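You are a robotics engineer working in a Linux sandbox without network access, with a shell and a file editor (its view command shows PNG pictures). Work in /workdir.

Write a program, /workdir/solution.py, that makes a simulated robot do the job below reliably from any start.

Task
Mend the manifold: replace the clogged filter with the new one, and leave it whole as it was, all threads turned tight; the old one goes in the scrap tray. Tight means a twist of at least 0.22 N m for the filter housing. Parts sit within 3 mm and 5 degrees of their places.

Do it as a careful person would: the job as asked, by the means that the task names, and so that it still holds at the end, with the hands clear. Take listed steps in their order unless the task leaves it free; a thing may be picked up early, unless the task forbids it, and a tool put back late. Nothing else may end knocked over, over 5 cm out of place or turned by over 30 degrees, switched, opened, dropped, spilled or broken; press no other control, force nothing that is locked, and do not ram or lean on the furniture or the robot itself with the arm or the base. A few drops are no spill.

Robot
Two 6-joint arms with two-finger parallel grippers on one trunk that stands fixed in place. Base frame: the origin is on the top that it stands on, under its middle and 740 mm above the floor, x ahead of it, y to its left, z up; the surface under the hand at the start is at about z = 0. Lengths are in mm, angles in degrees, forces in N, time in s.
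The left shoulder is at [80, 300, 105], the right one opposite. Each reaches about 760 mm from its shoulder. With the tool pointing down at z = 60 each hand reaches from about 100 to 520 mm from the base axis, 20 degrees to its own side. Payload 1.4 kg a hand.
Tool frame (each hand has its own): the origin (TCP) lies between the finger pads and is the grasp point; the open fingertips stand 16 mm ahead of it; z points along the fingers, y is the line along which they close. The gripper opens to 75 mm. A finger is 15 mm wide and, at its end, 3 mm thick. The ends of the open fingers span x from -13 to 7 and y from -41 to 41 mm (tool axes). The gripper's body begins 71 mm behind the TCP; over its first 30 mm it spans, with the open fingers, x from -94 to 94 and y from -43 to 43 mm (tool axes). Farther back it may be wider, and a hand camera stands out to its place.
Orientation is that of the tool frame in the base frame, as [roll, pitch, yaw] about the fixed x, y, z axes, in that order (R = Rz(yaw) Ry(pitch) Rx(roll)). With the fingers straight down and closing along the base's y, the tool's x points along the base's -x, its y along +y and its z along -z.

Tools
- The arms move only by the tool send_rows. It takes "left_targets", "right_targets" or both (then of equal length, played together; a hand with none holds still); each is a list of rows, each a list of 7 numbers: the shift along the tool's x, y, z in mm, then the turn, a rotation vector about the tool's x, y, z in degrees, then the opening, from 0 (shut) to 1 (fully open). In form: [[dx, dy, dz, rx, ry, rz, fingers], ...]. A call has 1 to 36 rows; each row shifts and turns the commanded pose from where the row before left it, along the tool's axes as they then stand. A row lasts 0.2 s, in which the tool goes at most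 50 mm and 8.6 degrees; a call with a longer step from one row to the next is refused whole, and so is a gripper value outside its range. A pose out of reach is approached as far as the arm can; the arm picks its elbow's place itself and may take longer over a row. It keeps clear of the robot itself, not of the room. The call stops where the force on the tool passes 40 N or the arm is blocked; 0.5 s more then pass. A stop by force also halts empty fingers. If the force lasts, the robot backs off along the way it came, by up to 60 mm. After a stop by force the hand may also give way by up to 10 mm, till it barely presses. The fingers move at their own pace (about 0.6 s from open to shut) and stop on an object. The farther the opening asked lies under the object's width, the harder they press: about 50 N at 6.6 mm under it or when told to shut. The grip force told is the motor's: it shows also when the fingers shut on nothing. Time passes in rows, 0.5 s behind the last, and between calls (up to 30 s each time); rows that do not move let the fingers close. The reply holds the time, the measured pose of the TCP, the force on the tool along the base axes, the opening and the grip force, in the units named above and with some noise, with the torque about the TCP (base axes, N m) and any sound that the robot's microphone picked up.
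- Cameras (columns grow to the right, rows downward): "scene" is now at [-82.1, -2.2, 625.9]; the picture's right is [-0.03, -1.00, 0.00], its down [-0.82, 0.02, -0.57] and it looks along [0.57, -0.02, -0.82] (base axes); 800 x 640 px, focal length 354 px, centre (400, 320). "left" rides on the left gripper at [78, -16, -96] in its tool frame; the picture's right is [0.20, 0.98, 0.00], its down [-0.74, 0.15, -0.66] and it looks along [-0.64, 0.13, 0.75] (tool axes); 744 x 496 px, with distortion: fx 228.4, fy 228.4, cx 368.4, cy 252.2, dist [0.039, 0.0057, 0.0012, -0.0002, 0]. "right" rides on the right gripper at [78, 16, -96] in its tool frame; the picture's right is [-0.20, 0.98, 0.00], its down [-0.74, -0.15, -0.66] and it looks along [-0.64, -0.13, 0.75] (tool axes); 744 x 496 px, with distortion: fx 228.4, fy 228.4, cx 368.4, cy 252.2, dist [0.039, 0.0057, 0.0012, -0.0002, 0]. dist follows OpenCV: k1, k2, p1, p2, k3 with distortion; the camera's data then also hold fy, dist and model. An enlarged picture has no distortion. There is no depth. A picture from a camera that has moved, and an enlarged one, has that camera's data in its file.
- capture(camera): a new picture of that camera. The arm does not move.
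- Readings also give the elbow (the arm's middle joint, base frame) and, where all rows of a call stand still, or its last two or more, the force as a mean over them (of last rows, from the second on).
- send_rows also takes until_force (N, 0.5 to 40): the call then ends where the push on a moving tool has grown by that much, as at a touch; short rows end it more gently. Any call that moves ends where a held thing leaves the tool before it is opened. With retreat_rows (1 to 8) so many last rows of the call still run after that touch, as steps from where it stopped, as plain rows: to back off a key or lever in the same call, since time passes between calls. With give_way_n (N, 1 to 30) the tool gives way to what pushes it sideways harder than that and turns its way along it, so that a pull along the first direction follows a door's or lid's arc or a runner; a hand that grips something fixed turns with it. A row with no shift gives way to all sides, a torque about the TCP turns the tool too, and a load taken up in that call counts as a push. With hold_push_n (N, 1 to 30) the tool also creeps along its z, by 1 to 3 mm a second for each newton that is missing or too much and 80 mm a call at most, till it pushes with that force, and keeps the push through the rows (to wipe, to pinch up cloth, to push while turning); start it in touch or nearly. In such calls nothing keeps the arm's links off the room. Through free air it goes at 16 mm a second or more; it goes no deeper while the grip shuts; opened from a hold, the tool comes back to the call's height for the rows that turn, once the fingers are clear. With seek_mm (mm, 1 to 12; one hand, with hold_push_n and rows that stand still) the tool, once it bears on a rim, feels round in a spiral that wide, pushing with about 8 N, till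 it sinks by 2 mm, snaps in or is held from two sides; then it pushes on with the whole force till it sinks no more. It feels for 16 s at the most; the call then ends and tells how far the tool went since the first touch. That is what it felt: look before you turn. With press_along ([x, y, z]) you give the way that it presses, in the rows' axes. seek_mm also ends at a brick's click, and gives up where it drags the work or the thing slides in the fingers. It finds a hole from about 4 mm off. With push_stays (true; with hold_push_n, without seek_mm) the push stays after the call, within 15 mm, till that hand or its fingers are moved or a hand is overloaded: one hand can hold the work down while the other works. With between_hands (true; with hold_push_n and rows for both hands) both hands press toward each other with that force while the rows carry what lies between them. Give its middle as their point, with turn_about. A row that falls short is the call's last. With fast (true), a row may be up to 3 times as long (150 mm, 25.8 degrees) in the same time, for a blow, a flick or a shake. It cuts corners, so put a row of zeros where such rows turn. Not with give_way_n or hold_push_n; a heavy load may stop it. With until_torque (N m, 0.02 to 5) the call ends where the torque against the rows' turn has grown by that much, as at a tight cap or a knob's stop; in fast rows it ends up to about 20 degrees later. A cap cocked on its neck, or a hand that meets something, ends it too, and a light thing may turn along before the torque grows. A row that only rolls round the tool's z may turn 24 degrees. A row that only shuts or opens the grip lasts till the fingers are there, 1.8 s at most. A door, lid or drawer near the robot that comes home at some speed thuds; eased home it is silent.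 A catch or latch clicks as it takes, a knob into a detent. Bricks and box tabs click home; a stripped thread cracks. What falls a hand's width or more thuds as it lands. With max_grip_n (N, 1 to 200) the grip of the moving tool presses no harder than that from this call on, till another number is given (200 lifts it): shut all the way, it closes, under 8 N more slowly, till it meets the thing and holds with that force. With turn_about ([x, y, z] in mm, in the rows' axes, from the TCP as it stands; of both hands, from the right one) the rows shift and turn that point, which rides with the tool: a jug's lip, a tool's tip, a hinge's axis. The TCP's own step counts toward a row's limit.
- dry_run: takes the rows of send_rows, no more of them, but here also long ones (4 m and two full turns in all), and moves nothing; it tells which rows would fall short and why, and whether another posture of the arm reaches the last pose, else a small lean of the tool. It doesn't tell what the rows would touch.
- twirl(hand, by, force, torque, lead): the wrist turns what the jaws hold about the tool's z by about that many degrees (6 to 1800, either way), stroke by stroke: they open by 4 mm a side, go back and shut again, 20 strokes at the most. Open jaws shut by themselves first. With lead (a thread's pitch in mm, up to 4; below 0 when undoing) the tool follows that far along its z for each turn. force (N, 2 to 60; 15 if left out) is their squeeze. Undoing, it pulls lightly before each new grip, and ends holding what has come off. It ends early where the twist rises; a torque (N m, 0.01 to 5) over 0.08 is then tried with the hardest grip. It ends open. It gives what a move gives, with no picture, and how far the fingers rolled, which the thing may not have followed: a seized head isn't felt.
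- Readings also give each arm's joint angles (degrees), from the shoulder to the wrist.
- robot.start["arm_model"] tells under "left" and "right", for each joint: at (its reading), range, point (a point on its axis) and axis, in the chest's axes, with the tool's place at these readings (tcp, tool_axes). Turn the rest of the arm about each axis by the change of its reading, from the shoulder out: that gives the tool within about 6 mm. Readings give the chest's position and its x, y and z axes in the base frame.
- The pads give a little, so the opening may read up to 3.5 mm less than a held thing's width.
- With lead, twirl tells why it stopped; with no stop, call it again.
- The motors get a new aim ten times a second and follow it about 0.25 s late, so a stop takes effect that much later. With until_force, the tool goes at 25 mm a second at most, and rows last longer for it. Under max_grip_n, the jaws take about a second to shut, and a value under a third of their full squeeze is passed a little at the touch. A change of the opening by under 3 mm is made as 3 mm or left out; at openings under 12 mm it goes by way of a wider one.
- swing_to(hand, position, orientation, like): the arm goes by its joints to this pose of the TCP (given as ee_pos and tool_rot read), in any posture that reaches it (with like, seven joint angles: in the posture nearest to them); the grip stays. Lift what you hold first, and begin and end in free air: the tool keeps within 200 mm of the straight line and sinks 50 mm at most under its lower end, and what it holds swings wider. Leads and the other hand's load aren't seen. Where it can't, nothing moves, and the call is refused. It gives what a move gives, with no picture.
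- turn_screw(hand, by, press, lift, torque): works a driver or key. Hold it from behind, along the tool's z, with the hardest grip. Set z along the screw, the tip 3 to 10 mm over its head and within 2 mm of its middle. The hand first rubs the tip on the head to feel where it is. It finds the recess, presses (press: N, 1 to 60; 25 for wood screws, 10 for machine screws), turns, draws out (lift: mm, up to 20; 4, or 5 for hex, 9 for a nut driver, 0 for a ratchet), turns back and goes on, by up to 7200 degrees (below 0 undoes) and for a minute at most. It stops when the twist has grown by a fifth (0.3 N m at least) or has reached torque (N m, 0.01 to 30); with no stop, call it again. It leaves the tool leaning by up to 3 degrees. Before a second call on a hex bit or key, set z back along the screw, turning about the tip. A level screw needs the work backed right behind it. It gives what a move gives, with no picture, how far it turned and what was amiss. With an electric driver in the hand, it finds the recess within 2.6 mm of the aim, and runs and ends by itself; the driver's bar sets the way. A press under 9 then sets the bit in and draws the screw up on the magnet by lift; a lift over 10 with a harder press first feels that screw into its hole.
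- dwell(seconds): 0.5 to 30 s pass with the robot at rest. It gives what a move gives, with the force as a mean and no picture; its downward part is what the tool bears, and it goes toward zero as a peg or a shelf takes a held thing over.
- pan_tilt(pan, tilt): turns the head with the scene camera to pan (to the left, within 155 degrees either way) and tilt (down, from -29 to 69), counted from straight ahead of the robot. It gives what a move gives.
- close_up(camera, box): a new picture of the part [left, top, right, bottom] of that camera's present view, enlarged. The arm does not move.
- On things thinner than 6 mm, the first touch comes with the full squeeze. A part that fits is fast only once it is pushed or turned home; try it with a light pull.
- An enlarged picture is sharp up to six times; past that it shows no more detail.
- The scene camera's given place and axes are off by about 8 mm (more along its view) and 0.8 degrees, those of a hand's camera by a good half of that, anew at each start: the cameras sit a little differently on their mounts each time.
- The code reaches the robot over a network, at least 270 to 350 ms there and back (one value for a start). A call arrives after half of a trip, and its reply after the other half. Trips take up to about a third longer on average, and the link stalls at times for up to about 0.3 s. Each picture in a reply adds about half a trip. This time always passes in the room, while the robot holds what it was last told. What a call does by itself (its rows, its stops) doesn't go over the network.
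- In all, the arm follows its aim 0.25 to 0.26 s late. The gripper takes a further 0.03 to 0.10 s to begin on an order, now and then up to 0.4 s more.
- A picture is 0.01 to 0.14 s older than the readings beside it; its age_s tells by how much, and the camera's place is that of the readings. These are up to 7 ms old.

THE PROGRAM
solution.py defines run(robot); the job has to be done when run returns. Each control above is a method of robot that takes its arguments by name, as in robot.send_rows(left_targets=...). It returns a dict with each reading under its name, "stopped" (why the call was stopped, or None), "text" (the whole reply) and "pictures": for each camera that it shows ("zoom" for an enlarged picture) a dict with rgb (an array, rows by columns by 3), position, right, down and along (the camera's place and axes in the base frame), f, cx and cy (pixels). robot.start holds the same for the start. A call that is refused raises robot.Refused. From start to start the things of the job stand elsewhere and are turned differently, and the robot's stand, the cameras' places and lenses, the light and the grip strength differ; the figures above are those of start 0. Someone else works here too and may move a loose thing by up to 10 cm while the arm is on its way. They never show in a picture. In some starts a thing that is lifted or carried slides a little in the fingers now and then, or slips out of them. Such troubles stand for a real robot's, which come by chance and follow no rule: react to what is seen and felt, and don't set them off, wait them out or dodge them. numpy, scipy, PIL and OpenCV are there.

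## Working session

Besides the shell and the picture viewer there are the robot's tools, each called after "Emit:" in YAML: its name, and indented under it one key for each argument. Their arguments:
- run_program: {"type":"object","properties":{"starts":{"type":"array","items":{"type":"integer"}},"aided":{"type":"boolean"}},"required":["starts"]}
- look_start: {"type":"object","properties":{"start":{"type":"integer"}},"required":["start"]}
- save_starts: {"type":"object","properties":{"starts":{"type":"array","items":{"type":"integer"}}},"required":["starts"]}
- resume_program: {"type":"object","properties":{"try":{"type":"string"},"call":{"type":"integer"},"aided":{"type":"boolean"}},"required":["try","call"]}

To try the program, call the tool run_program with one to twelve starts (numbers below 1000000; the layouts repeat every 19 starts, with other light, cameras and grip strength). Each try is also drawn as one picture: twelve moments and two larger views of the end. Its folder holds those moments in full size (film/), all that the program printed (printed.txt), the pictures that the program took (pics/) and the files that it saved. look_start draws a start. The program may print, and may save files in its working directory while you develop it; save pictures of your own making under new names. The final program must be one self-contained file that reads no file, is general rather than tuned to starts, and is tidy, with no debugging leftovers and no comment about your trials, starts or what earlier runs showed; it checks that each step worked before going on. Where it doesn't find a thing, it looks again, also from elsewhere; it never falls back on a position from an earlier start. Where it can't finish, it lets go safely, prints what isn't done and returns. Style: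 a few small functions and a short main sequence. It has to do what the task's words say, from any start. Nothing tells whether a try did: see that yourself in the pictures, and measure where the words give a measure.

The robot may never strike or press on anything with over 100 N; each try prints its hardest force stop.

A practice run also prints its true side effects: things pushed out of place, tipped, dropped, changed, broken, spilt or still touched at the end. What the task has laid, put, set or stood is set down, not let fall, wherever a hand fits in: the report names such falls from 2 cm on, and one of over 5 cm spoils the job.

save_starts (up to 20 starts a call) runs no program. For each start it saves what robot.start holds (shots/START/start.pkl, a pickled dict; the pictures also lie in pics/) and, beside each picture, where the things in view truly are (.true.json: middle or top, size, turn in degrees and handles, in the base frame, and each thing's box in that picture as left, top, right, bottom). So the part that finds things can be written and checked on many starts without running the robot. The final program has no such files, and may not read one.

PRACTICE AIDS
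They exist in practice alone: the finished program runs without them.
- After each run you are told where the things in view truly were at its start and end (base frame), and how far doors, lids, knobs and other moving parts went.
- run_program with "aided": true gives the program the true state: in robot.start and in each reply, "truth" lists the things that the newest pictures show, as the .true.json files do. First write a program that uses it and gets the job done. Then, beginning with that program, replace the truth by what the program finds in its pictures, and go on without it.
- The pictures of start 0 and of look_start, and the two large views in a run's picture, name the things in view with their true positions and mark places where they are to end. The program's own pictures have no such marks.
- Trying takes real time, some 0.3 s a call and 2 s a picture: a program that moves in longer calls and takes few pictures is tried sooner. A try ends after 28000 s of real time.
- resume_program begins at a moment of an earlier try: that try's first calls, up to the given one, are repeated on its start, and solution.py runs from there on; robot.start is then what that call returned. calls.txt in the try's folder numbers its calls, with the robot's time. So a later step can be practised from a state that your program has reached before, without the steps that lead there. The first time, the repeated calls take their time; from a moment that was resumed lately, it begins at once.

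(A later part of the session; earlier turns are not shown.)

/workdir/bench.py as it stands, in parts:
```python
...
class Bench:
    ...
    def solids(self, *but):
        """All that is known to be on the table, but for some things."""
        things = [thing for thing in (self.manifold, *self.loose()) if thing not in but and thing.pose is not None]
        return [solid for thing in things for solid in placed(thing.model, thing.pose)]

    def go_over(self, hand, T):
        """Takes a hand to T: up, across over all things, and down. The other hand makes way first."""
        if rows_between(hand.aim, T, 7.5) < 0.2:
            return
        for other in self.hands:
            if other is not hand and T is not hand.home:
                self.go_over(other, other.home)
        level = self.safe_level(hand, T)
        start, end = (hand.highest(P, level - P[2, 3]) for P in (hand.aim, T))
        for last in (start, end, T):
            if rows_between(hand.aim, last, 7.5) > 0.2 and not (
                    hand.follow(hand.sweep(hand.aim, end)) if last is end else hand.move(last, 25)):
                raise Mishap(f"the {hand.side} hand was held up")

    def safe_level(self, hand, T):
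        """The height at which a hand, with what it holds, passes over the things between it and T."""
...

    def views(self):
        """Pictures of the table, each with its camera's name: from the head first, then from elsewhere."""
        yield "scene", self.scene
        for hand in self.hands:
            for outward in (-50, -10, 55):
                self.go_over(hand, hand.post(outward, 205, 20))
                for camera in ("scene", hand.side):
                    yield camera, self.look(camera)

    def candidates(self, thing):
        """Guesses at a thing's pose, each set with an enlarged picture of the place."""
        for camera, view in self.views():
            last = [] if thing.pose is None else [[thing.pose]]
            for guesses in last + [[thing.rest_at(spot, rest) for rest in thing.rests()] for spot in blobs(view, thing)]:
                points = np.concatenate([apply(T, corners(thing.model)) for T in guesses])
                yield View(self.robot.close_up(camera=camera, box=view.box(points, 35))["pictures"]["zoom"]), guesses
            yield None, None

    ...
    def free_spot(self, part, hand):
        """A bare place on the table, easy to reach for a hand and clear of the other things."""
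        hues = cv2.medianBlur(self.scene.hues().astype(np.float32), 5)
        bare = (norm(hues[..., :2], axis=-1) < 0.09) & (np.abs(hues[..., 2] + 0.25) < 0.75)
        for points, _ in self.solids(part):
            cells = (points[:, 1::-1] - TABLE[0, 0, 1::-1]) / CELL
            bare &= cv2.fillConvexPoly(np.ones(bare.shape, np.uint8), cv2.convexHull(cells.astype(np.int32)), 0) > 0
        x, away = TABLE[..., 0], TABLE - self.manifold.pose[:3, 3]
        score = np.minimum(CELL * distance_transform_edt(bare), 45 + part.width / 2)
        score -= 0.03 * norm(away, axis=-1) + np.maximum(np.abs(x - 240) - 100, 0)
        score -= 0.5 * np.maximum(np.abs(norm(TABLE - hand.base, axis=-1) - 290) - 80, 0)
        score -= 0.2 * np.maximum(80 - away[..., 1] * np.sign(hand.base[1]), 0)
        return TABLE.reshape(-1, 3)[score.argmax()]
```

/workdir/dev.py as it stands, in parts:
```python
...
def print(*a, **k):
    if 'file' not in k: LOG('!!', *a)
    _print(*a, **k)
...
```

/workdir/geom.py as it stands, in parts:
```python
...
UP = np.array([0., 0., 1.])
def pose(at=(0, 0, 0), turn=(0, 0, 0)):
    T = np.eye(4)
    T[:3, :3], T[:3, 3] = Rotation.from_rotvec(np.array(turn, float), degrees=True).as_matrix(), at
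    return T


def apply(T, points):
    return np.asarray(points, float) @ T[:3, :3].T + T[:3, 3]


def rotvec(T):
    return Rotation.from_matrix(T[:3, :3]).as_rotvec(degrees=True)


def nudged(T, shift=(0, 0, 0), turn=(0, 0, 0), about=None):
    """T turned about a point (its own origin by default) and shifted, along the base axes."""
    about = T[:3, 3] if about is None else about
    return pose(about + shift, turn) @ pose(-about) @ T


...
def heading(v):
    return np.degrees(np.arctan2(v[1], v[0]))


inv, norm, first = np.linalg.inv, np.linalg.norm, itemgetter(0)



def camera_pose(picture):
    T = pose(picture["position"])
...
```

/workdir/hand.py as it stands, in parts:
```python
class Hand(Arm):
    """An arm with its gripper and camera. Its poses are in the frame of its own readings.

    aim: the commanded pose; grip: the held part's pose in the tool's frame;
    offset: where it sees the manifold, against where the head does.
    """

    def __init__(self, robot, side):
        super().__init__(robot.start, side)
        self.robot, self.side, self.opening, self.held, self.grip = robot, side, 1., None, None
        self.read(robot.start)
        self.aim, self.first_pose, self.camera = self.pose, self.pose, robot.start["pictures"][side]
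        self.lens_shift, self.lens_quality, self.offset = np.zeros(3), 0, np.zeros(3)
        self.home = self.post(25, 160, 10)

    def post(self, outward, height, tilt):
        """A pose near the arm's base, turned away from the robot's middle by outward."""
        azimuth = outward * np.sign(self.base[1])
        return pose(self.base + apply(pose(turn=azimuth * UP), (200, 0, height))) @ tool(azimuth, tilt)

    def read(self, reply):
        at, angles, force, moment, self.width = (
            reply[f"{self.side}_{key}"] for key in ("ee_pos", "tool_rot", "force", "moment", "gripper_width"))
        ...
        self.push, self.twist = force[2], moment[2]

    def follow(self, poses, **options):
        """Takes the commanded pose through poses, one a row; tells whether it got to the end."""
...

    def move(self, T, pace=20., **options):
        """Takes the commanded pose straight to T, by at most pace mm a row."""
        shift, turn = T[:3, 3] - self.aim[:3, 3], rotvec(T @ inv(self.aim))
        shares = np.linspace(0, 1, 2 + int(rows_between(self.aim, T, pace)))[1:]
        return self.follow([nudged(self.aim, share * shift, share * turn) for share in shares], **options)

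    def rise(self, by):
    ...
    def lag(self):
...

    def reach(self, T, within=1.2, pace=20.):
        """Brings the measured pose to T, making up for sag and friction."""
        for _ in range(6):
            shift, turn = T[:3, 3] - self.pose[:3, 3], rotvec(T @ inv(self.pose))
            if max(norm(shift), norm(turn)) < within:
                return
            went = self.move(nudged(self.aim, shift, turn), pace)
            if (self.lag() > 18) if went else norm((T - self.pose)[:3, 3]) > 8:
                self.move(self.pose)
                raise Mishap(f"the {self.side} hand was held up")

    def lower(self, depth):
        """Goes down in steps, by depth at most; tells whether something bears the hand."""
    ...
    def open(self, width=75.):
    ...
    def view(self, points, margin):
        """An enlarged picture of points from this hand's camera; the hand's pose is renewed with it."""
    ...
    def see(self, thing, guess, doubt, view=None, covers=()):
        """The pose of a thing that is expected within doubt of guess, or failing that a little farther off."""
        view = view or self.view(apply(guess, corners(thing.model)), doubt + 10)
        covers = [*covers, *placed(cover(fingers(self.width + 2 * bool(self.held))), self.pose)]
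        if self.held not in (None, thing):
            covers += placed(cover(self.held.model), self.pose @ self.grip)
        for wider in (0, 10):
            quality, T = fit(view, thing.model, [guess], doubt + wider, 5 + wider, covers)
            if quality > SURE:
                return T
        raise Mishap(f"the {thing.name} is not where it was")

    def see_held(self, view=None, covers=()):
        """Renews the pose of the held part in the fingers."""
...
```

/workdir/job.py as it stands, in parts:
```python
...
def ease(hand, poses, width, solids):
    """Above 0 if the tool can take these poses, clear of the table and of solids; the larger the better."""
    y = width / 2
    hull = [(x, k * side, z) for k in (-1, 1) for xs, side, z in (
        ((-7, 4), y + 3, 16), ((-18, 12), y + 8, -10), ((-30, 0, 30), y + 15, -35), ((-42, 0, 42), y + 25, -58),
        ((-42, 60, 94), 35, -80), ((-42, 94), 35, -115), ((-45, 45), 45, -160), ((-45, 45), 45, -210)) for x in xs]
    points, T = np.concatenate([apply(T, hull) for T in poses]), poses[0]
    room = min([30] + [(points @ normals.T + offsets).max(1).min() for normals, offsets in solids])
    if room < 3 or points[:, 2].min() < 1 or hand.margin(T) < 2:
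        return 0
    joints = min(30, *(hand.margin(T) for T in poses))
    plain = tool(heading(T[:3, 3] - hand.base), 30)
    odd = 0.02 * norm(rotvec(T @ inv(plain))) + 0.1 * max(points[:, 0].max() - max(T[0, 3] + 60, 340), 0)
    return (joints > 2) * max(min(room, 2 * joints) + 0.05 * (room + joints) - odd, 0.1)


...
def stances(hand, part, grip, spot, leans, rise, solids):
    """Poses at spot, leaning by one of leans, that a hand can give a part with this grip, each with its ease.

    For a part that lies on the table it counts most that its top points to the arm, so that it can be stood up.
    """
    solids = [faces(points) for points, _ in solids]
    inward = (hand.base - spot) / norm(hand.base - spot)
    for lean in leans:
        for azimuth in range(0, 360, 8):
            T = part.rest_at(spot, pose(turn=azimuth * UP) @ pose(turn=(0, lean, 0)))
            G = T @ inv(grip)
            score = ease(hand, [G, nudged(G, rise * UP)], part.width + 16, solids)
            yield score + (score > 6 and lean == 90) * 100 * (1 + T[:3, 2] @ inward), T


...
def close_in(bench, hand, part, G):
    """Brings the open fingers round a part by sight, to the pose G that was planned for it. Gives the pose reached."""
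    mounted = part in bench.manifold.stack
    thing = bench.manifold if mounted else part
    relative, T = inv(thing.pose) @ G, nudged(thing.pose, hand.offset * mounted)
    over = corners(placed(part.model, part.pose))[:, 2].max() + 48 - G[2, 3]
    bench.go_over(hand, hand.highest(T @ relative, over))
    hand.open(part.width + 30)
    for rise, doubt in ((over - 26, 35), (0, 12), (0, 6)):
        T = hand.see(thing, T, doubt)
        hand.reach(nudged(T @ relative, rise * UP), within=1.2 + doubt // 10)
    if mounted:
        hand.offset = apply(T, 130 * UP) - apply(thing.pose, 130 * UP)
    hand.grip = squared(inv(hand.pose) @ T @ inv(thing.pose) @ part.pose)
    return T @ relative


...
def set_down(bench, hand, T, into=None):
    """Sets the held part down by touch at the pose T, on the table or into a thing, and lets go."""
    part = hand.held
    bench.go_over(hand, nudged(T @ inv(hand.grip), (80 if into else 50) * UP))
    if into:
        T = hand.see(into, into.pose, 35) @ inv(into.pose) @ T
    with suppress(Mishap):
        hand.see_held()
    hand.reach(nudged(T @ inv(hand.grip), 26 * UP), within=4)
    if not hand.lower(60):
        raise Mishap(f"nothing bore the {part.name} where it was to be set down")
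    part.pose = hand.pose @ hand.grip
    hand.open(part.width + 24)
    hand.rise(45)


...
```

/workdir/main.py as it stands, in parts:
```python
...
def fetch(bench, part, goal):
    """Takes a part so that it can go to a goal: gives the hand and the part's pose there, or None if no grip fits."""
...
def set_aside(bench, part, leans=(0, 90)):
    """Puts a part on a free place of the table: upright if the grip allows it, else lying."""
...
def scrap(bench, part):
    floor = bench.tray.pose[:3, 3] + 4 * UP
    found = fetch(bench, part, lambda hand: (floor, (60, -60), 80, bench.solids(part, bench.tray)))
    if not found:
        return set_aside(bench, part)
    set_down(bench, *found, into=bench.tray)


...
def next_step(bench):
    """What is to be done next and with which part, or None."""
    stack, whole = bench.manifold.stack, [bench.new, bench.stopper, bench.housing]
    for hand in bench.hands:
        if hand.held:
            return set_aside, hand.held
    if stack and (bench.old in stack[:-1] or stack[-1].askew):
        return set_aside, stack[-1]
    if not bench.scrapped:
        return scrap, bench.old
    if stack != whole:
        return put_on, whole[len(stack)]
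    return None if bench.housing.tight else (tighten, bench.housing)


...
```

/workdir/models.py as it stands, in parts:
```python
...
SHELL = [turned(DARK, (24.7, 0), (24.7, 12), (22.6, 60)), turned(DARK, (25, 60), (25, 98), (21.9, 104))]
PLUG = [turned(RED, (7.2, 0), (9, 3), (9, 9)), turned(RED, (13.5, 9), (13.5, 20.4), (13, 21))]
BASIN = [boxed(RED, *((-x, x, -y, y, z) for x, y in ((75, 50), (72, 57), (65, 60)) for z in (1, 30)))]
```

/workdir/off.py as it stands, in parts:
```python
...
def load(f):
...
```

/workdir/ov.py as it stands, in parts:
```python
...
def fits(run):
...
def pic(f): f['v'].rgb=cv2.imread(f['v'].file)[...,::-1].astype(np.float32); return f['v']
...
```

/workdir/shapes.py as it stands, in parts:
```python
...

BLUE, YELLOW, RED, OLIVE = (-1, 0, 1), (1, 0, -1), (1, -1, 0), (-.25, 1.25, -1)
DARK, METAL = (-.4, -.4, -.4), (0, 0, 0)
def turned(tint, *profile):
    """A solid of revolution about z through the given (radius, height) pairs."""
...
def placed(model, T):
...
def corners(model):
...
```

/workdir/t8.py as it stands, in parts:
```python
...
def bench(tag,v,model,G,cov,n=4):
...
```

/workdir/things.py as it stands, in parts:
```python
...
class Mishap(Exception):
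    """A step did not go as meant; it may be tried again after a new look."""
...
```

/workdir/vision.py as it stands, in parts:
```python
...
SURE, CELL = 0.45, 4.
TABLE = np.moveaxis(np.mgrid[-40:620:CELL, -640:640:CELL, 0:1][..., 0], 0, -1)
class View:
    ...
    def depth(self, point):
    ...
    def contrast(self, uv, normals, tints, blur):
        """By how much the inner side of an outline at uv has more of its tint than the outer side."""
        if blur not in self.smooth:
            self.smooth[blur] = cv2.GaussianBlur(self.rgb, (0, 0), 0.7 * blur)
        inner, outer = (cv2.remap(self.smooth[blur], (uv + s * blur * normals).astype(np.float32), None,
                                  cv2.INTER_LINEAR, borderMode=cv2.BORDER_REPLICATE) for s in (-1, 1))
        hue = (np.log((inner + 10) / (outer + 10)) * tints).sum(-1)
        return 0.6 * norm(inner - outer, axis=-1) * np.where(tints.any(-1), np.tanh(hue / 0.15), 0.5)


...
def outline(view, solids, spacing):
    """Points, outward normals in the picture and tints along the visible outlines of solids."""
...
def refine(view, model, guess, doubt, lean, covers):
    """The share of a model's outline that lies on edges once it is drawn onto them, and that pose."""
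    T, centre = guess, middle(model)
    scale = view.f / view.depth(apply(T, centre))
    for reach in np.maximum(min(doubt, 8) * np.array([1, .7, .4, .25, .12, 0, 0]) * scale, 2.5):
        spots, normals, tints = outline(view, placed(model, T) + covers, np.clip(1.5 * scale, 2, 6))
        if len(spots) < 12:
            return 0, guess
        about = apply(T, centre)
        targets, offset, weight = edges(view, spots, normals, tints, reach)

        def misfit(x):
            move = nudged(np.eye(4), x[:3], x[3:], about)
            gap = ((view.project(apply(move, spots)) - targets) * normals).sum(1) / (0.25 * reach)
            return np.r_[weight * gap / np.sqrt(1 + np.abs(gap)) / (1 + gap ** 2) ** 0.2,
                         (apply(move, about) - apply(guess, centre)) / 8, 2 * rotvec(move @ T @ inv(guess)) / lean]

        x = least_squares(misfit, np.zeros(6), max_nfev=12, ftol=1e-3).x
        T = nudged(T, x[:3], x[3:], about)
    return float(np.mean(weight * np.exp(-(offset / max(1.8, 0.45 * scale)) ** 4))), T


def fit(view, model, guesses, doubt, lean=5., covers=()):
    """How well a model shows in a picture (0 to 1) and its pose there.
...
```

```bash
cd /workdir && cat t14.py; cat t15.py; cat lg.sh mis.sh res.sh ov.py; nproc; ls runs | tail -20
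```

```text
from off import *
import re
D=pickle.load(open('data/dry.pkl','rb')); S=pickle.load(open('shots/5/start.pkl','rb'))
A={s:Arm(S,s) for s in ('left','right')}
def chain(a,turns):
    T=np.eye(4);P=[]
    for axis,point,turn in zip(a.axes,a.points,turns):
        P.append(apply(T,point)); T=T@nudged(np.eye(4),turn=turn*axis,about=point)
    return np.array(P),T@a.tool
def seg(p,a,b):
    t=np.clip((p-a)@(b-a)/((b-a)@(b-a)),0,1); return norm(p-a-np.multiply.outer(t,b-a),axis=-1)
good,bad=[],[]
for side,J,op,txt in D:
    m=re.search(r'\(row (\d+): (.*?); short by ([\d.]+)',txt)
    k=int(m[1])-1 if m else len(J)
    if m and 'body' in m[2]: bad.append((side,J[k],float(m[3]),op))
    elif m: print(m[2])
    good+=[(side,j,0,op) for j in J[max(4,k-4):k]]
if __name__=='__main__':
  print(len(good),len(bad))
  import matplotlib; matplotlib.use('Agg'); import matplotlib.pyplot as plt
  fig,ax=plt.subplots(2,2,figsize=(14,10))
  for L,c in ((good,'g'),(bad,'r')):
    R=[]
    for side,j,sh,op in L:
        a=A[side];P,T=chain(a,j); sg=np.sign(a.base[1]); cam=apply(T,(78,-16*sg,-96)); neg=apply(T,(-60,0,-70))
        dd=lambda p:min(seg(p,a.base,P[1]),seg(p,P[1],P[2]))
        R.append([*T[:3,3],*cam,*P[4],dd(cam),dd(neg),dd(T[:3,3]),dd(P[4]),sg,norm(cam[:2]-a.base[:2])])
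    R=np.array(R); far=np.abs(R[:,1])<160
    ax[0,0].plot(R[far,0],R[far,1],c+'.',ms=3 if c=='g' else 7); ax[0,1].plot(R[far,3],R[far,4],c+'.',ms=3 if c=='g' else 7)
    ax[1,0].plot(R[~far,9],R[~far,5],c+'.',ms=3 if c=='g' else 7); ax[1,1].plot(R[~far,9],R[~far,10],c+'.',ms=3 if c=='g' else 7)
  for a,t in zip(ax.flat,('tcp xy','cam xy','cam dist to arm vs cam z','cam dist vs neg dist')): a.set_title(t); a.grid()
  plt.tight_layout(); plt.savefig('tmp/a.png',dpi=85)
from ov import *
import sys
def q_of(f,gamma,T=None):
    v=f['v']; model=f['model']; T=f['T'] if T is None else T
    scale=v.f/v.depth(apply(T,middle(model))); sp=np.clip(1.5*scale,2,6)
    spots,normals,tints=outline(v,placed(model,T)+f['covers'],sp)
    if len(spots)<12: return 0,0
    def contrast(uv,normals,tints,blur):
        if blur not in v.smooth: v.smooth[blur]=cv2.GaussianBlur(v.rgb,(0,0),.7*blur)
        inner,outer=(cv2.remap(v.smooth[blur],(uv+s*blur*normals).astype(np.float32),None,cv2.INTER_LINEAR,borderMode=cv2.BORDER_REPLICATE) for s in (-1,1))
        hue=(np.log((inner+10)/(outer+10))*tints).sum(-1)
        return .6*norm(inner-outer,axis=-1)*np.where(tints.any(-1),np.tanh(hue/.15),.5)*(130/((inner+outer).mean(-1)/2+20))**gamma
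    v.contrast=contrast
    _,off,w=edges(v,spots,normals,tints,2.5)
    return float(np.mean(w*np.exp(-(off/max(1.8,.45*scale))**4))), len(spots)*sp/scale/norm(np.ptp(corners([s for s in model if s[1] is not None]),axis=0))
R=[]
for run in ('23_13','23_0','24_0','24_5','24_7','24_8','24_14','24_17'):
    F=fits(run); seen=set()
    for f in F:
        kind=(f['who'].split('/')[-2:][0],len(f['model']),f['model'][0][1]==RED,f['model'][0][1]==BLUE)
        key=(kind,tuple((f['T'][:3,3]/4).round()),round(f['q']*30))
        if key in seen or 'calib' in f['who']: continue
        seen.add(key); pic(f)
        name={1:'tray',2:'sto' if kind[2] else 'hou',5:'new' if kind[3] else 'old'}.get(len(f['model']),'mani')
        a,b=q_of(f,0),q_of(f,1)
        R.append((run,f['n'],name,kind[0],f['q'],a[0],b[0],a[1])); f['v'].rgb=None; f['v'].smooth={}
pickle.dump(R,open('tmp/q.pkl','wb'))
for name in ('mani','hou','sto','new','old','tray'):
    for who in sorted({r[3] for r in R if r[2]==name}):
        X=np.array([r[4:] for r in R if r[2]==name and r[3]==who]); pos=X[:,0]>.385
        s=lambda x:' '.join(f'{v:.2f}' for v in np.percentile(x,[0,10,50])) if len(x) else '-'
        t=lambda x:' '.join(f'{v:.2f}' for v in np.percentile(x,[50,90,100])) if len(x) else '-'
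        print(f'{name:5}{who:11} pos {pos.sum():3} g0 {s(X[pos,1])} g1 {s(X[pos,2])} len {s(X[pos,3])} | neg {(~pos).sum():3} g0 {t(X[~pos,1])} g1 {t(X[~pos,2])}')
#!/bin/bash
# lg.sh RUN START from to  : compact log
f=$(ls -d /workdir/runs/$(printf %03d $1)_start$2)/log.txt
awk -v a=${3:-0} -v b=${4:-99999} '{ if (match($0,/^\[ *[0-9]+/)) {n=substr($0,2,RLENGTH-1)+0} if (n>=a && n<=b) print }' $f | sed -E 's/  +/ /g; s/\[ /[/g; s/ \]/]/g' | cut -c1-${W:-200}
#!/bin/bash
# mis.sh RUN START [count] [context]: the lines before each mishap
W=${W:-330} ./lg.sh $1 $2 | grep -v -E "\] T |fit survey" | grep -B${4:-2} -m${3:-3} '!!' | sed -E 's/ w [0-9.]+ [0-9.]+ / /'
#!/bin/bash
# res.sh RUN START CALL [extra.py]: dev build that resumes from a saved survey state
cd /workdir; f=runs/$(printf %03d $1)_start$2/state$(printf %03d $3).z
python3 -c "
import base64;print('import base64, zlib; _RESUME = _pk.loads(zlib.decompress(base64.b64decode(%r)))' % base64.b64encode(open('$f','rb').read()))" > tmp/res.py
[ -n "$4" ] && cat $4 >> tmp/res.py
./build.sh dev tmp/res.py
# usage: ov.py RUN cols scale call...   overlays of the fits made on those calls' pictures
import sys
from off import *
def fits(run):
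    d=glob.glob(f'/workdir/runs/{int(run.split("_")[0]):03d}_start{run.split("_")[1] if "_" in run else "*"}')[0]; out=[]
    for n,who,vv,model,guesses,doubt,lean,covers,q,T in pickle.load(open(d+'/fits.pkl','rb')):
        v=View.__new__(View); v.__dict__.update(vv); v.smooth={}; v.file=f'{d}/v{n:03d}.jpg'
        out.append(dict(n=n,who=who,v=v,model=model,guesses=guesses,doubt=doubt,lean=lean,covers=covers,q=q,T=T))
    return out
def pic(f): f['v'].rgb=cv2.imread(f['v'].file)[...,::-1].astype(np.float32); return f['v']
if __name__=='__main__':
    F=fits(sys.argv[1]); ims=[]
    for n in [int(a) for a in sys.argv[4:]] or sorted({f['n'] for f in F}):
        im=None; txt=f'{n}'
        for f in F:
            if f['n']==n: im=draw(pic(f),placed(f['model'],f['T'])+f['covers'],im,sp=7); txt+=f" {f['who'].split('/')[-2:][0]} {f['q']:.2f}"
        if im is not None: im=cv2.resize(im,(744,744*im.shape[0]//im.shape[1]))[:520].copy(); cv2.putText(im,txt,(5,28),0,.9,(255,255,0),2); ims.append(im)
    sheet(ims,int(sys.argv[2]),s=float(sys.argv[3]))
2
016_start5
016_start8
017_start13
017_start5
018_start0
018_start13
019_start13
020_start0
020_start13
021_start13
022_start13
023_start0
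023_start13
024_start0
024_start14
024_start17
024_start5
024_start7
024_start8
025_start5
```

```bash
cd /workdir && python3 - <<'E'
import pickle,json,glob,numpy as np
s=pickle.load(open('shots/0/start.pkl','rb'))
print(s['arm_model']['right'])
for n in range(19):
    t=json.load(open(glob.glob(f'shots/{n}/pics/*scene*.true.json')[0]))
    t=t if isinstance(t,list) else t.get('things',t)
    print(n,' '.join(f"{x['name'].split()[-1][:5]}{[int(c) for c in x.get('centre',x.get('top'))]}y{x.get('yaw',0):.0f}" for x in t if x['name'] not in ('filter housing',)).replace(', ',','))
E
```

```text
{'at': [0.46, 25.59, 0.0, 73.69, 81.41, 89.14, 0.32], 'range': [[-148.0, 173.0], [-88.0, 118.0], [0.0, 0.0], [2.0, 175.0], [-88.0, 88.0], [2.0, 178.0], [-118.0, 118.0]], 'point': [[60.0, -300.0, -40.9], [80.0, -299.8, 0.0], [80.0, -299.8, 0.0], [194.0, -298.9, 238.1], [445.5, -296.9, 257.8], [484.1, -296.6, 183.3], [444.2, -296.4, 148.5]], 'axis': [[0.0, 0.0, 1.0], [-0.0081, 1.0, 0.0], [0.0, 0.0, 0.0], [-0.0081, 1.0, 0.0], [-0.0081, 1.0, 0.0], [-0.9999, -0.0081, 0.0122], [-0.0123, 0.0149, -0.9998]], 'slides': [False, False, False, False, False, False, False], 'tcp': [398.6, -294.5, 18.1], 'tool_axes': [[-0.9999, -0.0025, 0.0123], [-0.0023, 0.9999, 0.0149], [-0.0123, 0.0149, -0.9998]]}
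0 manif[260,-93,61]y-114 filte[286,-231,44]y-134 insid[282,189,4]y-62 leafl[503,-183,133]y-88 board[262,-326,12]y-80 tray[282,189,15]y-62
1 manif[285,37,61]y-78 filte[287,-186,44]y151 insid[259,319,4]y-61 board[273,-275,12]y-79 tray[259,319,15]y-61 leafl[526,-34,133]y-89
2 manif[337,93,61]y-149 filte[290,-265,44]y-154 insid[310,329,4]y-66 tray[310,329,15]y-66 board[272,-213,12]y-105 leafl[573,110,133]y-96
3 manif[326,-27,61]y-81 filte[336,-238,44]y118 insid[274,265,4]y-79 board[318,-305,12]y-103 tray[274,265,15]y-79 leafl[581,-23,133]y-83
4 manif[270,34,61]y-94 filte[234,-292,44]y39 insid[254,243,4]y-102 board[267,-320,12]y-74 tray[254,243,15]y-102 leafl[477,36,133]y-91
5 manif[154,-64,61]y-65 filte[293,-298,44]y149 insid[260,144,4]y-82 board[295,-353,12]y-97 tray[260,144,15]y-82 leafl[494,22,133]y-87
6 manif[315,9,61]y-133 filte[296,-256,44]y159 insid[378,243,4]y-95 tray[378,243,15]y-95 board[308,-266,12]y-126 leafl[587,-104,133]y-92
7 manif[187,30,61]y-106 filte[267,-147,44]y-99 insid[243,359,4]y-95 tray[243,359,15]y-95 board[255,-215,12]y-72 leafl[517,56,133]y-96
8 manif[188,-11,61]y-114 filte[425,-247,13]y-94 insid[374,225,4]y-68 tray[374,225,15]y-68 board[279,-285,12]y-93 leafl[587,4,133]y-93
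9 manif[256,39,61]y-62 filte[392,-229,44]y159 insid[327,295,4]y-83 tray[327,295,15]y-83 board[316,-211,12]y-89 leafl[558,64,133]y-93
10 manif[315,23,61]y-130 filte[341,-256,44]y39 insid[349,258,4]y-66 tray[349,258,15]y-66 board[338,-318,12]y-113 leafl[568,50,133]y-88
11 manif[243,-4,61]y-100 filte[312,-314,44]y-137 insid[326,204,4]y-120 tray[326,204,15]y-120 board[276,-322,12]y-75 leafl[556,-79,133]y-88
12 manif[244,-9,61]y-71 filte[435,-217,35]y-96 insid[342,261,4]y-97 tray[342,261,15]y-97 board[287,-312,12]y-97 leafl[584,-74,133]y-91
13 manif[327,-41,61]y-66 filte[362,-258,44]y-49 insid[340,256,4]y-79 tray[340,256,15]y-79 board[325,-274,12]y-101 leafl[590,45,133]y-88
14 manif[249,37,61]y-116 filte[324,-245,44]y-170 insid[233,244,4]y-89 tray[233,244,15]y-89 board[249,-192,12]y-101 leafl[501,-16,133]y-89
15 manif[194,-83,61]y-90 filte[312,-328,44]y16 insid[335,209,4]y-100 tray[335,209,15]y-100 board[255,-315,12]y-104 leafl[551,-98,133]y-91
16 manif[273,22,61]y-73 filte[372,-220,13]y-82 insid[244,232,4]y-110 board[241,-273,12]y-84 tray[244,232,15]y-110 leafl[523,125,133]y-83
17 manif[277,-17,61]y-101 filte[346,-197,44]y78 insid[221,211,4]y-114 board[250,-243,12]y-88 leafl[505,123,133]y-83 tray[221,211,15]y-114
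18 manif[211,31,61]y-76 filte[250,-218,44]y-72 insid[263,310,4]y-101 board[284,-277,12]y-101 tray[263,310,15]y-101 leafl[522,80,133]y-97
```

```bash
cd /workdir && mkdir -p old2 && cp head.py geom.py shapes.py models.py vision.py things.py arm.py hand.py bench.py job.py main.py dev.py old2/ && cat > arm.py <<'E'

# ---------------------------------------------------------------- arms and hands

POLE = (-10, 0, 0), (-30, 0, 400)


def tool(azimuth, tilt):
    """The tool pointing down, its fingertips swung out toward azimuth by tilt; the camera is on the other side."""
    return pose(turn=azimuth * UP) @ pose(turn=(0, 180 - tilt, 0))


def hull(width):
    """Points on the outside of a gripper that is opened to width, in the tool's frame."""
    y = width / 2
    return [(x, k * side, z) for k in (-1, 1) for xs, side, z in (
        ((-7, 4), y + 3, 16), ((-28, 8), y + 7, -8), ((-52, -20, 15), y + 12, -31), ((-94, -45, 0, 45, 94), 40, -75),
        ((-45, 45, 94), 35, -112), ((-45, 45), 45, -160), ((-45, 45), 45, -210)) for x in xs]


def distance(points, a, b):
    """How near points come to the line from a to b."""
    along = np.subtract(b, a)
    shares = np.clip((points - a) @ along / (along @ along), 0, 1)
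    return norm(points - a - np.outer(shares, along), axis=1).min()


def rows_between(A, B, pace):
    """The rows that it takes from A to B, at pace mm and at 7.5 degrees a row."""
    return max(norm(B[:3, 3] - A[:3, 3]) / pace, norm(rotvec(inv(A) @ B)) / 7.5)


class Arm:
    """The joints of one arm; their turns count from the angles at the start."""

    def __init__(self, start, side):
        model, moving = start["arm_model"][side], [0, 1, 3, 4, 5, 6]
        zero, limits, self.axes, points = (np.array(model[key], float)[moving] for key in ("at", "range", "axis", "point"))
        limits[2, 1] = 142  # folded farther, the forearm meets the upper arm
        self.limits, self.points = limits.T - zero, points + start["chest position"]
        self.tool = pose(np.add(model["tcp"], start["chest position"]))
        self.tool[:3, :3] = np.transpose(model["tool_axes"])
        self.base = self.points[0] * [1, 1, 0]

    def forward(self, turns):
        """The tool's pose, the joints' axes and their places."""
        T, lines = np.eye(4), []
        for axis, point, turn in zip(self.axes, self.points, turns):
            lines.append((T[:3, :3] @ axis, apply(T, point)))
            T = T @ nudged(np.eye(4), turn=turn * axis, about=point)
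        return T @ self.tool, *np.swapaxes(lines, 0, 1)

    def joints(self, T):
        """The turns that bring the tool nearest to T."""
        turns = np.array([heading(T[:3, 3] - self.base), 0, 0, 0, 0, 0])
        for _ in range(20):
            now, axes, points = self.forward(turns)
            gap = np.r_[T[:3, 3] - now[:3, 3], 3 * rotvec(T @ inv(now))]
            if norm(gap) < 1:
                break
            rates = np.c_[np.radians(np.cross(axes, now[:3, 3] - points)), 3 * axes]
            step = np.linalg.solve(rates @ rates.T + 0.05 * np.eye(6), rates @ gap)
            turns = (turns + step * min(1, 35 / np.abs(step).max())).clip(*self.limits)
        return turns

    def margin(self, T):
        """The room that the arm has with the tool at T: degrees to its limits, or half the mm to the robot itself."""
        turns, points = self.joints(T), apply(T, hull(75))
        now, _, (_, shoulder, elbow, *_) = self.forward(turns)
        body = min(distance(points, self.base, shoulder) - 60, distance(points, shoulder, elbow) - 50, distance(points, *POLE) - 55)
        return min(np.abs(self.limits - turns).min(), body / 2, 60 - 50 * max(rows_between(now, T, 5), 0))

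    def highest(self, T, rise):
        """T raised by rise, or by as much of it as the arm has room for."""
        least, done = min(2, self.margin(T) - 3), 0
        for step in max(rise, 0) / 2 ** np.arange(6):
            done += step * (done < rise and self.margin(nudged(T, (done + step) * UP)) > max(least, 0.5))
        return nudged(T, done * UP)

    def post(self, azimuth, radius, height, tilt=30):
        """An easy pose: the tool is swung outward from the arm's base."""
        return pose(self.base + apply(pose(turn=azimuth * UP), (radius, 0, height))) @ tool(azimuth, tilt)

    def sweep(self, A, B):
        """Poses, about a row apart, through which the joints take the tool evenly from A to B."""
        ends = self.joints(A), self.joints(B)
        rough = [self.forward(turns)[0] for turns in np.linspace(*ends, 11)]
        count = 2 + int(11 * max(rows_between(*pair, 36) for pair in zip(rough, rough[1:])))
        return [self.forward(turns)[0] for turns in np.linspace(*ends, count)[1:-1]] + [B]

    def route(self, A, B, level):
        """The way from A to B: the direct sweep, or one by easy poses at a level if that is too low or too tight."""
        line = self.sweep(A, B)
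        if all(T[2, 3] > level - 25 and self.margin(T) > 0 for T in line[:-1]):
            return line
        hubs = [self.highest(self.post(heading(away), np.clip(norm(away[:2]), 250, 480), 150), level - 150)
                for away in (A[:3, 3] - self.base, B[:3, 3] - self.base)]
        return self.sweep(A, hubs[0]) + self.sweep(*hubs) + self.sweep(hubs[1], B)

E
cat off.py
```

```text
# offline helpers
import pickle,json,glob,os
for f in ('head','geom','shapes','models','vision','things','arm','hand','bench','job'):
    if os.path.exists(f'/workdir/{f}.py'): exec(open(f'/workdir/{f}.py').read())
np.set_printoptions(precision=2,suppress=True,linewidth=200)
from PIL import Image
def load(f):
    d=json.load(open(f.replace('.png','.json')))
    d={k:(np.array(v) if isinstance(v,list) else v) for k,v in d.items()}; d['rgb']=np.array(Image.open(f).convert('RGB')); return d
def draw(view,solids,img=None,col=(0,255,0),k=1,sp=5):
    img=cv2.resize(view.rgb.astype(np.uint8),None,fx=k,fy=k,interpolation=cv2.INTER_CUBIC) if img is None else img
    s,n,t=outline(view,solids,sp)
    for u in view.project(s): cv2.circle(img,tuple(int(round(c*16)) for c in (u+.5)*k-.5),12,col,-1,cv2.LINE_AA,4)
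    return img
def sheet(ims,c,name='/workdir/tmp/a.jpg',s=1):
    ims=[cv2.resize(i,None,fx=s,fy=s,interpolation=cv2.INTER_AREA) for i in ims]
    w=max(i.shape[1] for i in ims);h=max(i.shape[0] for i in ims)
    W=np.zeros((h*((len(ims)+c-1)//c),w*c,3),np.uint8)
    for k,i in enumerate(ims): W[(k//c)*h:(k//c)*h+i.shape[0],(k%c)*w:(k%c)*w+i.shape[1]]=i
    Image.fromarray(W).save(name,quality=90)
def toolpose(p,R):
    T=np.eye(4);T[:3,:3]=R;T[:3,3]=p;return T
def tilt(T): return np.degrees(np.arccos(np.clip(T[2,2],-1,1)))
def tune(make,p0,sig,items,rounds=5,reach=4,lean=5):
    """fit shape parameters; items = [view, T, covers, kwargs]"""
    p=np.array(p0,float)
    for rd in range(rounds):
        Js=[];rs=[]
        for it in items:
            v=it[0]; q,it[1]=fit(v,make(p,**it[3]),[it[1]],doubt=4,lean=lean,covers=it[2]); T=it[1]
            sol=placed(make(p,**it[3]),T)
            sp,n,t=outline(v,sol+list(it[2]),4)
            tg,off,w=edges(v,sp,n,t,reach); w=w/np.sqrt(1+(off/1.5)**2)
            # which solid a spot belongs to, through support functions
            def sup(sol): 
                return np.stack([(v.project(P)@n.T).max(0) for P,_ in sol],1)
            S0=sup(sol); own=np.abs(S0-(v.project(sp)*n).sum(1)[:,None]).argmin(1); ix=np.arange(len(sp))
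            J=[]
            for i in range(len(p)):
                d=p.copy(); d[i]+=.2
                s2=placed(make(d,**it[3]),T)
                col=np.zeros(len(sp))
                for j,((P0,_),(P1,_)) in enumerate(zip(sol,s2)):
                    mk=own==j
                    if not mk.any() or np.allclose(P0,P1): continue
                    U0,U1=v.project(P0),v.project(P1); h=U0@n[mk].T; near=h>h.max(0)-.05
                    D=np.linalg.norm(P0[:,None]-sp[mk][None],axis=2); W=near/(D+1e-3); W/=W.sum(0)
                    col[mk]=(W*((U1-U0)@n[mk].T)).sum(0)/.2
                J.append(col)
            Jp=np.stack([((v.project(apply(nudged(np.eye(4),e[:3],e[3:],T[:3,3]),sp))-v.project(sp))*n).sum(1)/.1 for e in np.eye(6)*.1],1)*w[:,None]
            J=np.array(J).T*w[:,None]; r=off*w
            Q=np.linalg.solve(Jp.T@Jp+np.diag([1e-2]*3+[4/lean**2]*3),Jp.T)
            Js.append(J-Jp@(Q@J)); rs.append(r-Jp@(Q@r))
        J=np.vstack(Js);r=np.concatenate(rs); L=np.diag(3/np.array(sig,float))**2
        p+=np.linalg.solve(J.T@J+L,J.T@r-L@(p-p0))
        print(rd,p,'rms',r.std().round(3))
    return p
```

```bash
cd /workdir && wc -l arm.py old2/arm.py && head -20 arm.py && tail -12 arm.py && diff hand.py old2/hand.py && echo same
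```

```text
  98 arm.py
  65 old2/arm.py
 163 total

# ---------------------------------------------------------------- arms and hands

POLE = (-10, 0, 0), (-30, 0, 400)


def tool(azimuth, tilt):
    """The tool pointing down, its fingertips swung out toward azimuth by tilt; the camera is on the other side."""
    return pose(turn=azimuth * UP) @ pose(turn=(0, 180 - tilt, 0))


def hull(width):
    """Points on the outside of a gripper that is opened to width, in the tool's frame."""
    y = width / 2
    return [(x, k * side, z) for k in (-1, 1) for xs, side, z in (
        ((-7, 4), y + 3, 16), ((-28, 8), y + 7, -8), ((-52, -20, 15), y + 12, -31), ((-94, -45, 0, 45, 94), 40, -75),
        ((-45, 45, 94), 35, -112), ((-45, 45), 45, -160), ((-45, 45), 45, -210)) for x in xs]


def distance(points, a, b):
        count = 2 + int(11 * max(rows_between(*pair, 36) for pair in zip(rough, rough[1:])))
        return [self.forward(turns)[0] for turns in np.linspace(*ends, count)[1:-1]] + [B]

    def route(self, A, B, level):
        """The way from A to B: the direct sweep, or one by easy poses at a level if that is too low or too tight."""
        line = self.sweep(A, B)
        if all(T[2, 3] > level - 25 and self.margin(T) > 0 for T in line[:-1]):
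            return line
        hubs = [self.highest(self.post(heading(away), np.clip(norm(away[:2]), 250, 480), 150), level - 150)
                for away in (A[:3, 3] - self.base, B[:3, 3] - self.base)]
        return self.sweep(A, hubs[0]) + self.sweep(*hubs) + self.sweep(hubs[1], B)

same
```

```bash
cd /workdir && python3 - <<'E'
import re
def sub(f,a,b,n=1):
    s=open(f).read(); assert s.count(a)>=1,(f,a); open(f,'w').write(s.replace(a,b) if n==0 else s.replace(a,b,n))
sub('arm.py','60 - 50 * max(rows_between(now, T, 5), 0))','40 - 100 * rows_between(now, T, 10))')
sub('arm.py','''        least, done = min(2, self.margin(T) - 3), 0
        for step in max(rise, 0) / 2 ** np.arange(6):
            done += step * (done < rise and self.margin(nudged(T, (done + step) * UP)) > max(least, 0.5))
''','''        least, done = 1.5 if self.margin(T) > 1.5 else self.margin(T) - 3, 0
        for step in rise / 2 ** np.arange(6):
            if done < rise and self.margin(nudged(T, (done + step) * UP)) > least:
                done += step
''')
# ---- hand
sub('hand.py','''    offset: where it sees the manifold, against where the head does.
''','''    offset: where it sees things, against where the head does; snags: poses that it failed to get to.
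''')
sub('hand.py','''        self.home = self.post(25, 160, 10)

    def post(self, outward, height, tilt):
        """A pose near the arm's base, turned away from the robot's middle by outward."""
        azimuth = outward * np.sign(self.base[1])
        return pose(self.base + apply(pose(turn=azimuth * UP), (200, 0, height))) @ tool(azimuth, tilt)
''','''        self.outward, self.snags = np.sign(self.base[1]), []
        self.home = self.post(35 * self.outward, 245, 220)
''')
sub('hand.py','''    def move(self, T, pace=20., **options):
        """Takes the commanded pose straight to T, by at most pace mm a row."""
        shift, turn = T[:3, 3] - self.aim[:3, 3], rotvec(T @ inv(self.aim))
        shares = np.linspace(0, 1, 2 + int(rows_between(self.aim, T, pace)))[1:]
        return self.follow([nudged(self.aim, share * shift, share * turn) for share in shares], **options)
''','''    def move(self, *poses, pace=20., **options):
        """Takes the commanded pose straight from one of poses to the next, by at most pace mm a row."""
        return self.follow([nudged(A, share * (B - A)[:3, 3], share * rotvec(B @ inv(A)))
                            for A, B in zip((self.aim, *poses), poses)
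                            for share in np.linspace(0, 1, 2 + int(rows_between(A, B, pace)))[1:]], **options)

    def held_up(self, T):
        self.snags.append(T)
        self.move(self.pose)
        raise Mishap(f"the {self.side} hand was held up")

    def travel(self, T, level):
        """Goes to T: up to a level, across, and down."""
        start, end = (self.highest(P, level - P[2, 3]) for P in (self.aim, T))
        if start[2, 3] > self.aim[2, 3] + 2:
            self.move(start, pace=25)
        if not self.move(*self.route(self.aim, end, level), pace=36) or end[2, 3] > T[2, 3] and not self.move(T, pace=25):
            self.held_up(T)
''')
sub('hand.py','''            went = self.move(nudged(self.aim, shift, turn), pace)
            if (self.lag() > 18) if went else norm((T - self.pose)[:3, 3]) > 8:
                self.move(self.pose)
                raise Mishap(f"the {self.side} hand was held up")
''','''            went = self.move(nudged(self.aim, shift, turn), pace=pace)
            if (self.lag() > 18) if went else norm((T - self.pose)[:3, 3]) > 8:
                self.held_up(T)
''')
sub('hand.py','''        for wider in (0, 10):
            quality, T = fit(view, thing.model, [guess], doubt + wider, 5 + wider, covers)
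            if quality > SURE:
''','''        for wider in (0, 10, 20) if doubt < 20 else (0, 10):
            quality, T = fit(view, thing.model, [guess], doubt + wider, 5 + wider / 2, covers)
            if quality > SURE:
''')
sub('hand.py','view = view or self.view(apply(guess, corners(thing.model)), doubt + 10)','view = view or self.view(apply(guess, corners(thing.model)), doubt + 15)')
# ---- bench
sub('bench.py','''        level = self.safe_level(hand, T)
        start, end = (hand.highest(P, level - P[2, 3]) for P in (hand.aim, T))
        for last in (start, end, T):
            if rows_between(hand.aim, last, 7.5) > 0.2 and not (
                    hand.follow(hand.sweep(hand.aim, end)) if last is end else hand.move(last, 25)):
                raise Mishap(f"the {hand.side} hand was held up")
''','''        hand.travel(T, self.safe_level(hand, T))
''')
sub('bench.py','''"""Takes a hand to T: up, across over all things, and down. The other hand makes way first."""''','''"""Takes a hand to T over all things; the other hand makes way first."""''')
sub('bench.py','for P in (hand.aim, T))\n        points','for P in (hand.aim, T, hand.home))\n        points')
sub('bench.py','''    def views(self):
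        """Pictures of the table, each with its camera's name: from the head first, then from elsewhere."""
        yield "scene", self.scene
        for hand in self.hands:
            for outward in (-50, -10, 55):
                self.go_over(hand, hand.post(outward, 205, 20))
''','''    def views(self, thing):
        """Pictures of the table with their cameras' names: from the head, then from the hands, the nearer one first."""
        yield "scene", self.scene
        for hand in self.hands[::1 if thing.pose is not None and thing.pose[1, 3] > 0 else -1]:
            for azimuth in (-10, -50, 60):
                self.go_over(hand, hand.post(azimuth * hand.outward, 245, 205, tilt=20))
''')
sub('bench.py','in self.views():','in self.views(thing):')
sub('bench.py','''        score -= 0.5 * np.maximum(np.abs(norm(TABLE - hand.base, axis=-1) - 290) - 80, 0)
        score -= 0.2 * np.maximum(80 - away[..., 1] * np.sign(hand.base[1]), 0)
''','''        score -= 0.5 * np.maximum(np.abs(norm(TABLE - hand.base, axis=-1) - 320) - 60, 0)
        score -= 0.2 * np.maximum(80 - away[..., 1] * hand.outward, 0)
''')
# ---- job
s=open('job.py').read()
a=s.index('    y = width / 2\n'); b=s.index('    room = min(')
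s=s[:a]+'    points, T = np.concatenate([apply(T, hull(width)) for T in poses]), poses[0]\n'+s[b:]
open('job.py','w').write(s)
sub('job.py','''    return (joints > 2) * max(min(room, 2 * joints) + 0.05 * (room + joints) - odd, 0.1)
''','''    snags = sum(norm((P - T)[:2, 3]) < 60 and norm(rotvec(P @ inv(T))) < 25 for P in hand.snags)
    return (joints > 2) * max(min(room, 2 * joints) + 0.05 * (room + joints) - odd, 0.1) / 4 ** snags
''')
sub('job.py','''            score = ease(hand, [G, nudged(G, rise * UP)], part.width + 16, solids)
''','''            looks_up = spot[2] > 30 and G[2, 0] < -0.7
            score = 0 if looks_up else ease(hand, [G, nudged(G, rise * UP)], part.width + 16, solids)
''')
sub('job.py','nudged(thing.pose, hand.offset * mounted)','nudged(thing.pose, hand.offset)')
sub('job.py','''    """Sets the held part down by touch at the pose T, on the table or into a thing, and lets go."""
    part = hand.held
    bench.go_over(hand, nudged(T @ inv(hand.grip), (80 if into else 50) * UP))
    if into:
        T = hand.see(into, into.pose, 35) @ inv(into.pose) @ T
    with suppress(Mishap):
        hand.see_held()
    hand.reach(nudged(T @ inv(hand.grip), 26 * UP), within=4)
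    if not hand.lower(60):
        raise Mishap(f"nothing bore the {part.name} where it was to be set down")
    part.pose = hand.pose @ hand.grip
''','''    """Sets the held part down at the pose T, on the table by touch or into a thing by sight, and lets go."""
    part, seen = hand.held, pose(hand.offset)
    bench.go_over(hand, hand.highest(seen @ T @ inv(hand.grip), 80 if into else 50))
    if into:
        seen = hand.see(into, seen @ into.pose, 35) @ inv(into.pose)
    with suppress(Mishap):
        hand.see_held()
    hand.reach(nudged(seen @ T @ inv(hand.grip), (10 if into else 26) * UP), within=3)
    if not hand.lower(10 if into else 60) and not into:
        raise Mishap(f"nothing bore the {part.name} where it was to be set down")
    part.pose = inv(seen) @ hand.pose @ hand.grip
''')
# ---- main
sub('main.py','''    found = fetch(bench, part, lambda hand: (floor, (60, -60), 80, bench.solids(part, bench.tray)))
    if not found:
        return set_aside(bench, part)
    set_down(bench, *found, into=bench.tray)
''','''    for lean in (60, 45, 30):
        found = fetch(bench, part, lambda hand: (floor, (lean, -lean), 70, bench.solids(part, bench.tray)))
        if found:
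            return set_down(bench, *found, into=bench.tray)
    set_aside(bench, part)
''')
sub('main.py','            return set_aside, hand.held\n','            return scrap if hand.held is bench.old else set_aside, hand.held\n')
# ---- vision
sub('vision.py','''        return 0.6 * norm(inner - outer, axis=-1) * np.where''','''        return 160 * norm(inner - outer, axis=-1) / ((inner + outer).mean(-1) + 40) * np.where''')
sub('vision.py','''        spots, normals, tints = outline(view, placed(model, T) + covers, np.clip(1.5 * scale, 2, 6))
''','''        spots, normals, tints = outline(view, placed(model, T) + covers, spacing)
''')
sub('vision.py','''    scale = view.f / view.depth(apply(T, centre))
    for reach''','''    scale = view.f / view.depth(apply(T, centre))
    spacing = np.clip(1.5 * scale, 2, 6)
    fewest = norm(np.ptp(corners(model), axis=0)) * scale / spacing
    for reach''')
sub('vision.py','return float(np.mean(weight * np.exp(-(offset / max(1.8, 0.45 * scale)) ** 4))), T','return weight @ np.exp(-(offset / max(1.8, 0.45 * scale)) ** 4) / max(len(spots), fewest), T')
sub('shapes.py','''BLUE, YELLOW, RED, OLIVE = (-1, 0, 1), (1, 0, -1), (1, -1, 0), (-.25, 1.25, -1)''','''BLUE, YELLOW, RED, ORANGE, OLIVE = (-1, 0, 1), (1, 0, -1), (1, -1, 0), (-.15, 1.15, -1), (-.25, 1.25, -1)''')
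sub('models.py','PLUG = [turned(RED, (7.2, 0), (9, 3), (9, 9)), turned(RED,','PLUG = [turned(ORANGE, (7.2, 0), (9, 3), (9, 9)), turned(ORANGE,')
sub('geom.py','''itemgetter(0)



''','''itemgetter(0)


''')
E
cat > t16.py <<'E'
# re-run stored fits with the present vision code; compare with the old scores
from ov import *
import sys
R=[]
for run in sys.argv[1:]:
    F=fits(run); seen=set()
    for f in F:
        m=f['model']
        name={1:'tray' if len(m[0][0])==24 else 'stem',2:'sto' if m[0][1]!=DARK else 'hou',5:'new' if m[0][1]==BLUE else 'old'}.get(len(m),'mani')
        who=f['who'].split('/')[-2:][0]
        key=(name,who,tuple((f['T'][:3,3]/6).round()),round(f['q']*20))
        if key in seen or 'calib' in f['who']: continue
        seen.add(key); v=pic(f)
        if name!='tray': m=[(p,ORANGE if t==RED else t) for p,t in m]
        q,T=refine(v,m,f['T'],3,f['lean'],f['covers'])
        R.append((run,f['n'],name,who,f['q'],q)); v.rgb=None; v.smooth={}
pickle.dump(R,open('tmp/q.pkl','wb'))
for name in ('mani','hou','sto','stem','new','old','tray'):
    for who in sorted({r[3] for r in R if r[2]==name}):
        X=np.array([r[4:] for r in R if r[2]==name and r[3]==who]); pos=X[:,0]>.44
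        s=lambda x:' '.join(f'{v:.2f}' for v in np.percentile(x,[0,10,50])) if len(x) else '-'
        t=lambda x:' '.join(f'{v:.2f}' for v in np.percentile(x,[50,90,100])) if len(x) else '-'
        print(f'{name:5}{who:11} pos {pos.sum():3} old {s(X[pos,0])} new {s(X[pos,1])} | neg {(~pos).sum():3} old {t(X[~pos,0])} new {t(X[~pos,1])}')
E
time python3 t16.py 23_13 23_0 24_0 24_5 24_7 24_8 24_14 24_17
```

```text
mani check_seat  pos   5 old 0.57 0.57 0.63 new 0.62 0.63 0.69 | neg   1 old 0.42 0.42 0.42 new 0.50 0.50 0.50
mani close_in    pos  50 old 0.46 0.52 0.60 new 0.50 0.59 0.67 | neg   0 old - new -
mani sight       pos  19 old 0.46 0.48 0.62 new 0.14 0.27 0.68 | neg   2 old 0.40 0.42 0.42 new 0.47 0.50 0.50
mani survey      pos  26 old 0.45 0.54 0.58 new 0.53 0.62 0.69 | neg 138 old 0.15 0.26 0.40 new 0.17 0.27 0.45
hou  check_seat  pos   2 old 0.71 0.73 0.79 new 0.77 0.78 0.84 | neg   0 old - new -
hou  close_in    pos   2 old 0.84 0.84 0.87 new 0.86 0.86 0.89 | neg   0 old - new -
hou  see_held    pos  19 old 0.45 0.54 0.66 new 0.53 0.63 0.74 | neg   4 old 0.29 0.40 0.44 new 0.38 0.50 0.54
hou  survey      pos  19 old 0.46 0.57 0.78 new 0.47 0.68 0.83 | neg 390 old 0.27 0.35 0.42 new 0.28 0.38 0.48
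sto  check_seat  pos   1 old 0.95 0.95 0.95 new 0.87 0.87 0.87 | neg   0 old - new -
sto  close_in    pos   2 old 0.87 0.87 0.89 new 0.80 0.80 0.82 | neg   2 old 0.06 0.08 0.09 new 0.10 0.15 0.16
sto  see_held    pos  23 old 0.73 0.80 0.84 new 0.61 0.63 0.79 | neg   0 old - new -
sto  survey      pos  24 old 0.49 0.52 0.61 new 0.44 0.45 0.55 | neg 121 old 0.25 0.38 0.43 new 0.14 0.28 0.42
stem take        pos   7 old 0.86 0.89 0.92 new 0.67 0.69 0.78 | neg   0 old - new -
new  check_seat  pos   3 old 0.75 0.76 0.83 new 0.76 0.78 0.86 | neg   0 old - new -
new  close_in    pos  13 old 0.76 0.77 0.86 new 0.74 0.76 0.85 | neg   0 old - new -
new  see_held    pos  22 old 0.66 0.73 0.81 new 0.70 0.72 0.86 | neg   0 old - new -
new  survey      pos  16 old 0.48 0.87 0.93 new 0.13 0.69 0.96 | neg  10 old 0.10 0.20 0.21 new 0.10 0.22 0.23
old  close_in    pos   6 old 0.55 0.55 0.61 new 0.55 0.56 0.63 | neg   0 old - new -
old  see_held    pos  11 old 0.51 0.51 0.61 new 0.56 0.59 0.68 | neg   7 old 0.28 0.41 0.44 new 0.31 0.52 0.52
old  survey      pos   8 old 0.45 0.49 0.63 new 0.46 0.49 0.62 | neg  31 old 0.20 0.29 0.37 new 0.21 0.31 0.39
tray set_down    pos   5 old 0.84 0.85 0.87 new 0.86 0.86 0.90 | neg   0 old - new -
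tray survey      pos  15 old 0.67 0.72 0.87 new 0.73 0.81 0.89 | neg   0 old - new -
real	2m6.253s
user	2m39.852s
sys	0m3.301s
```

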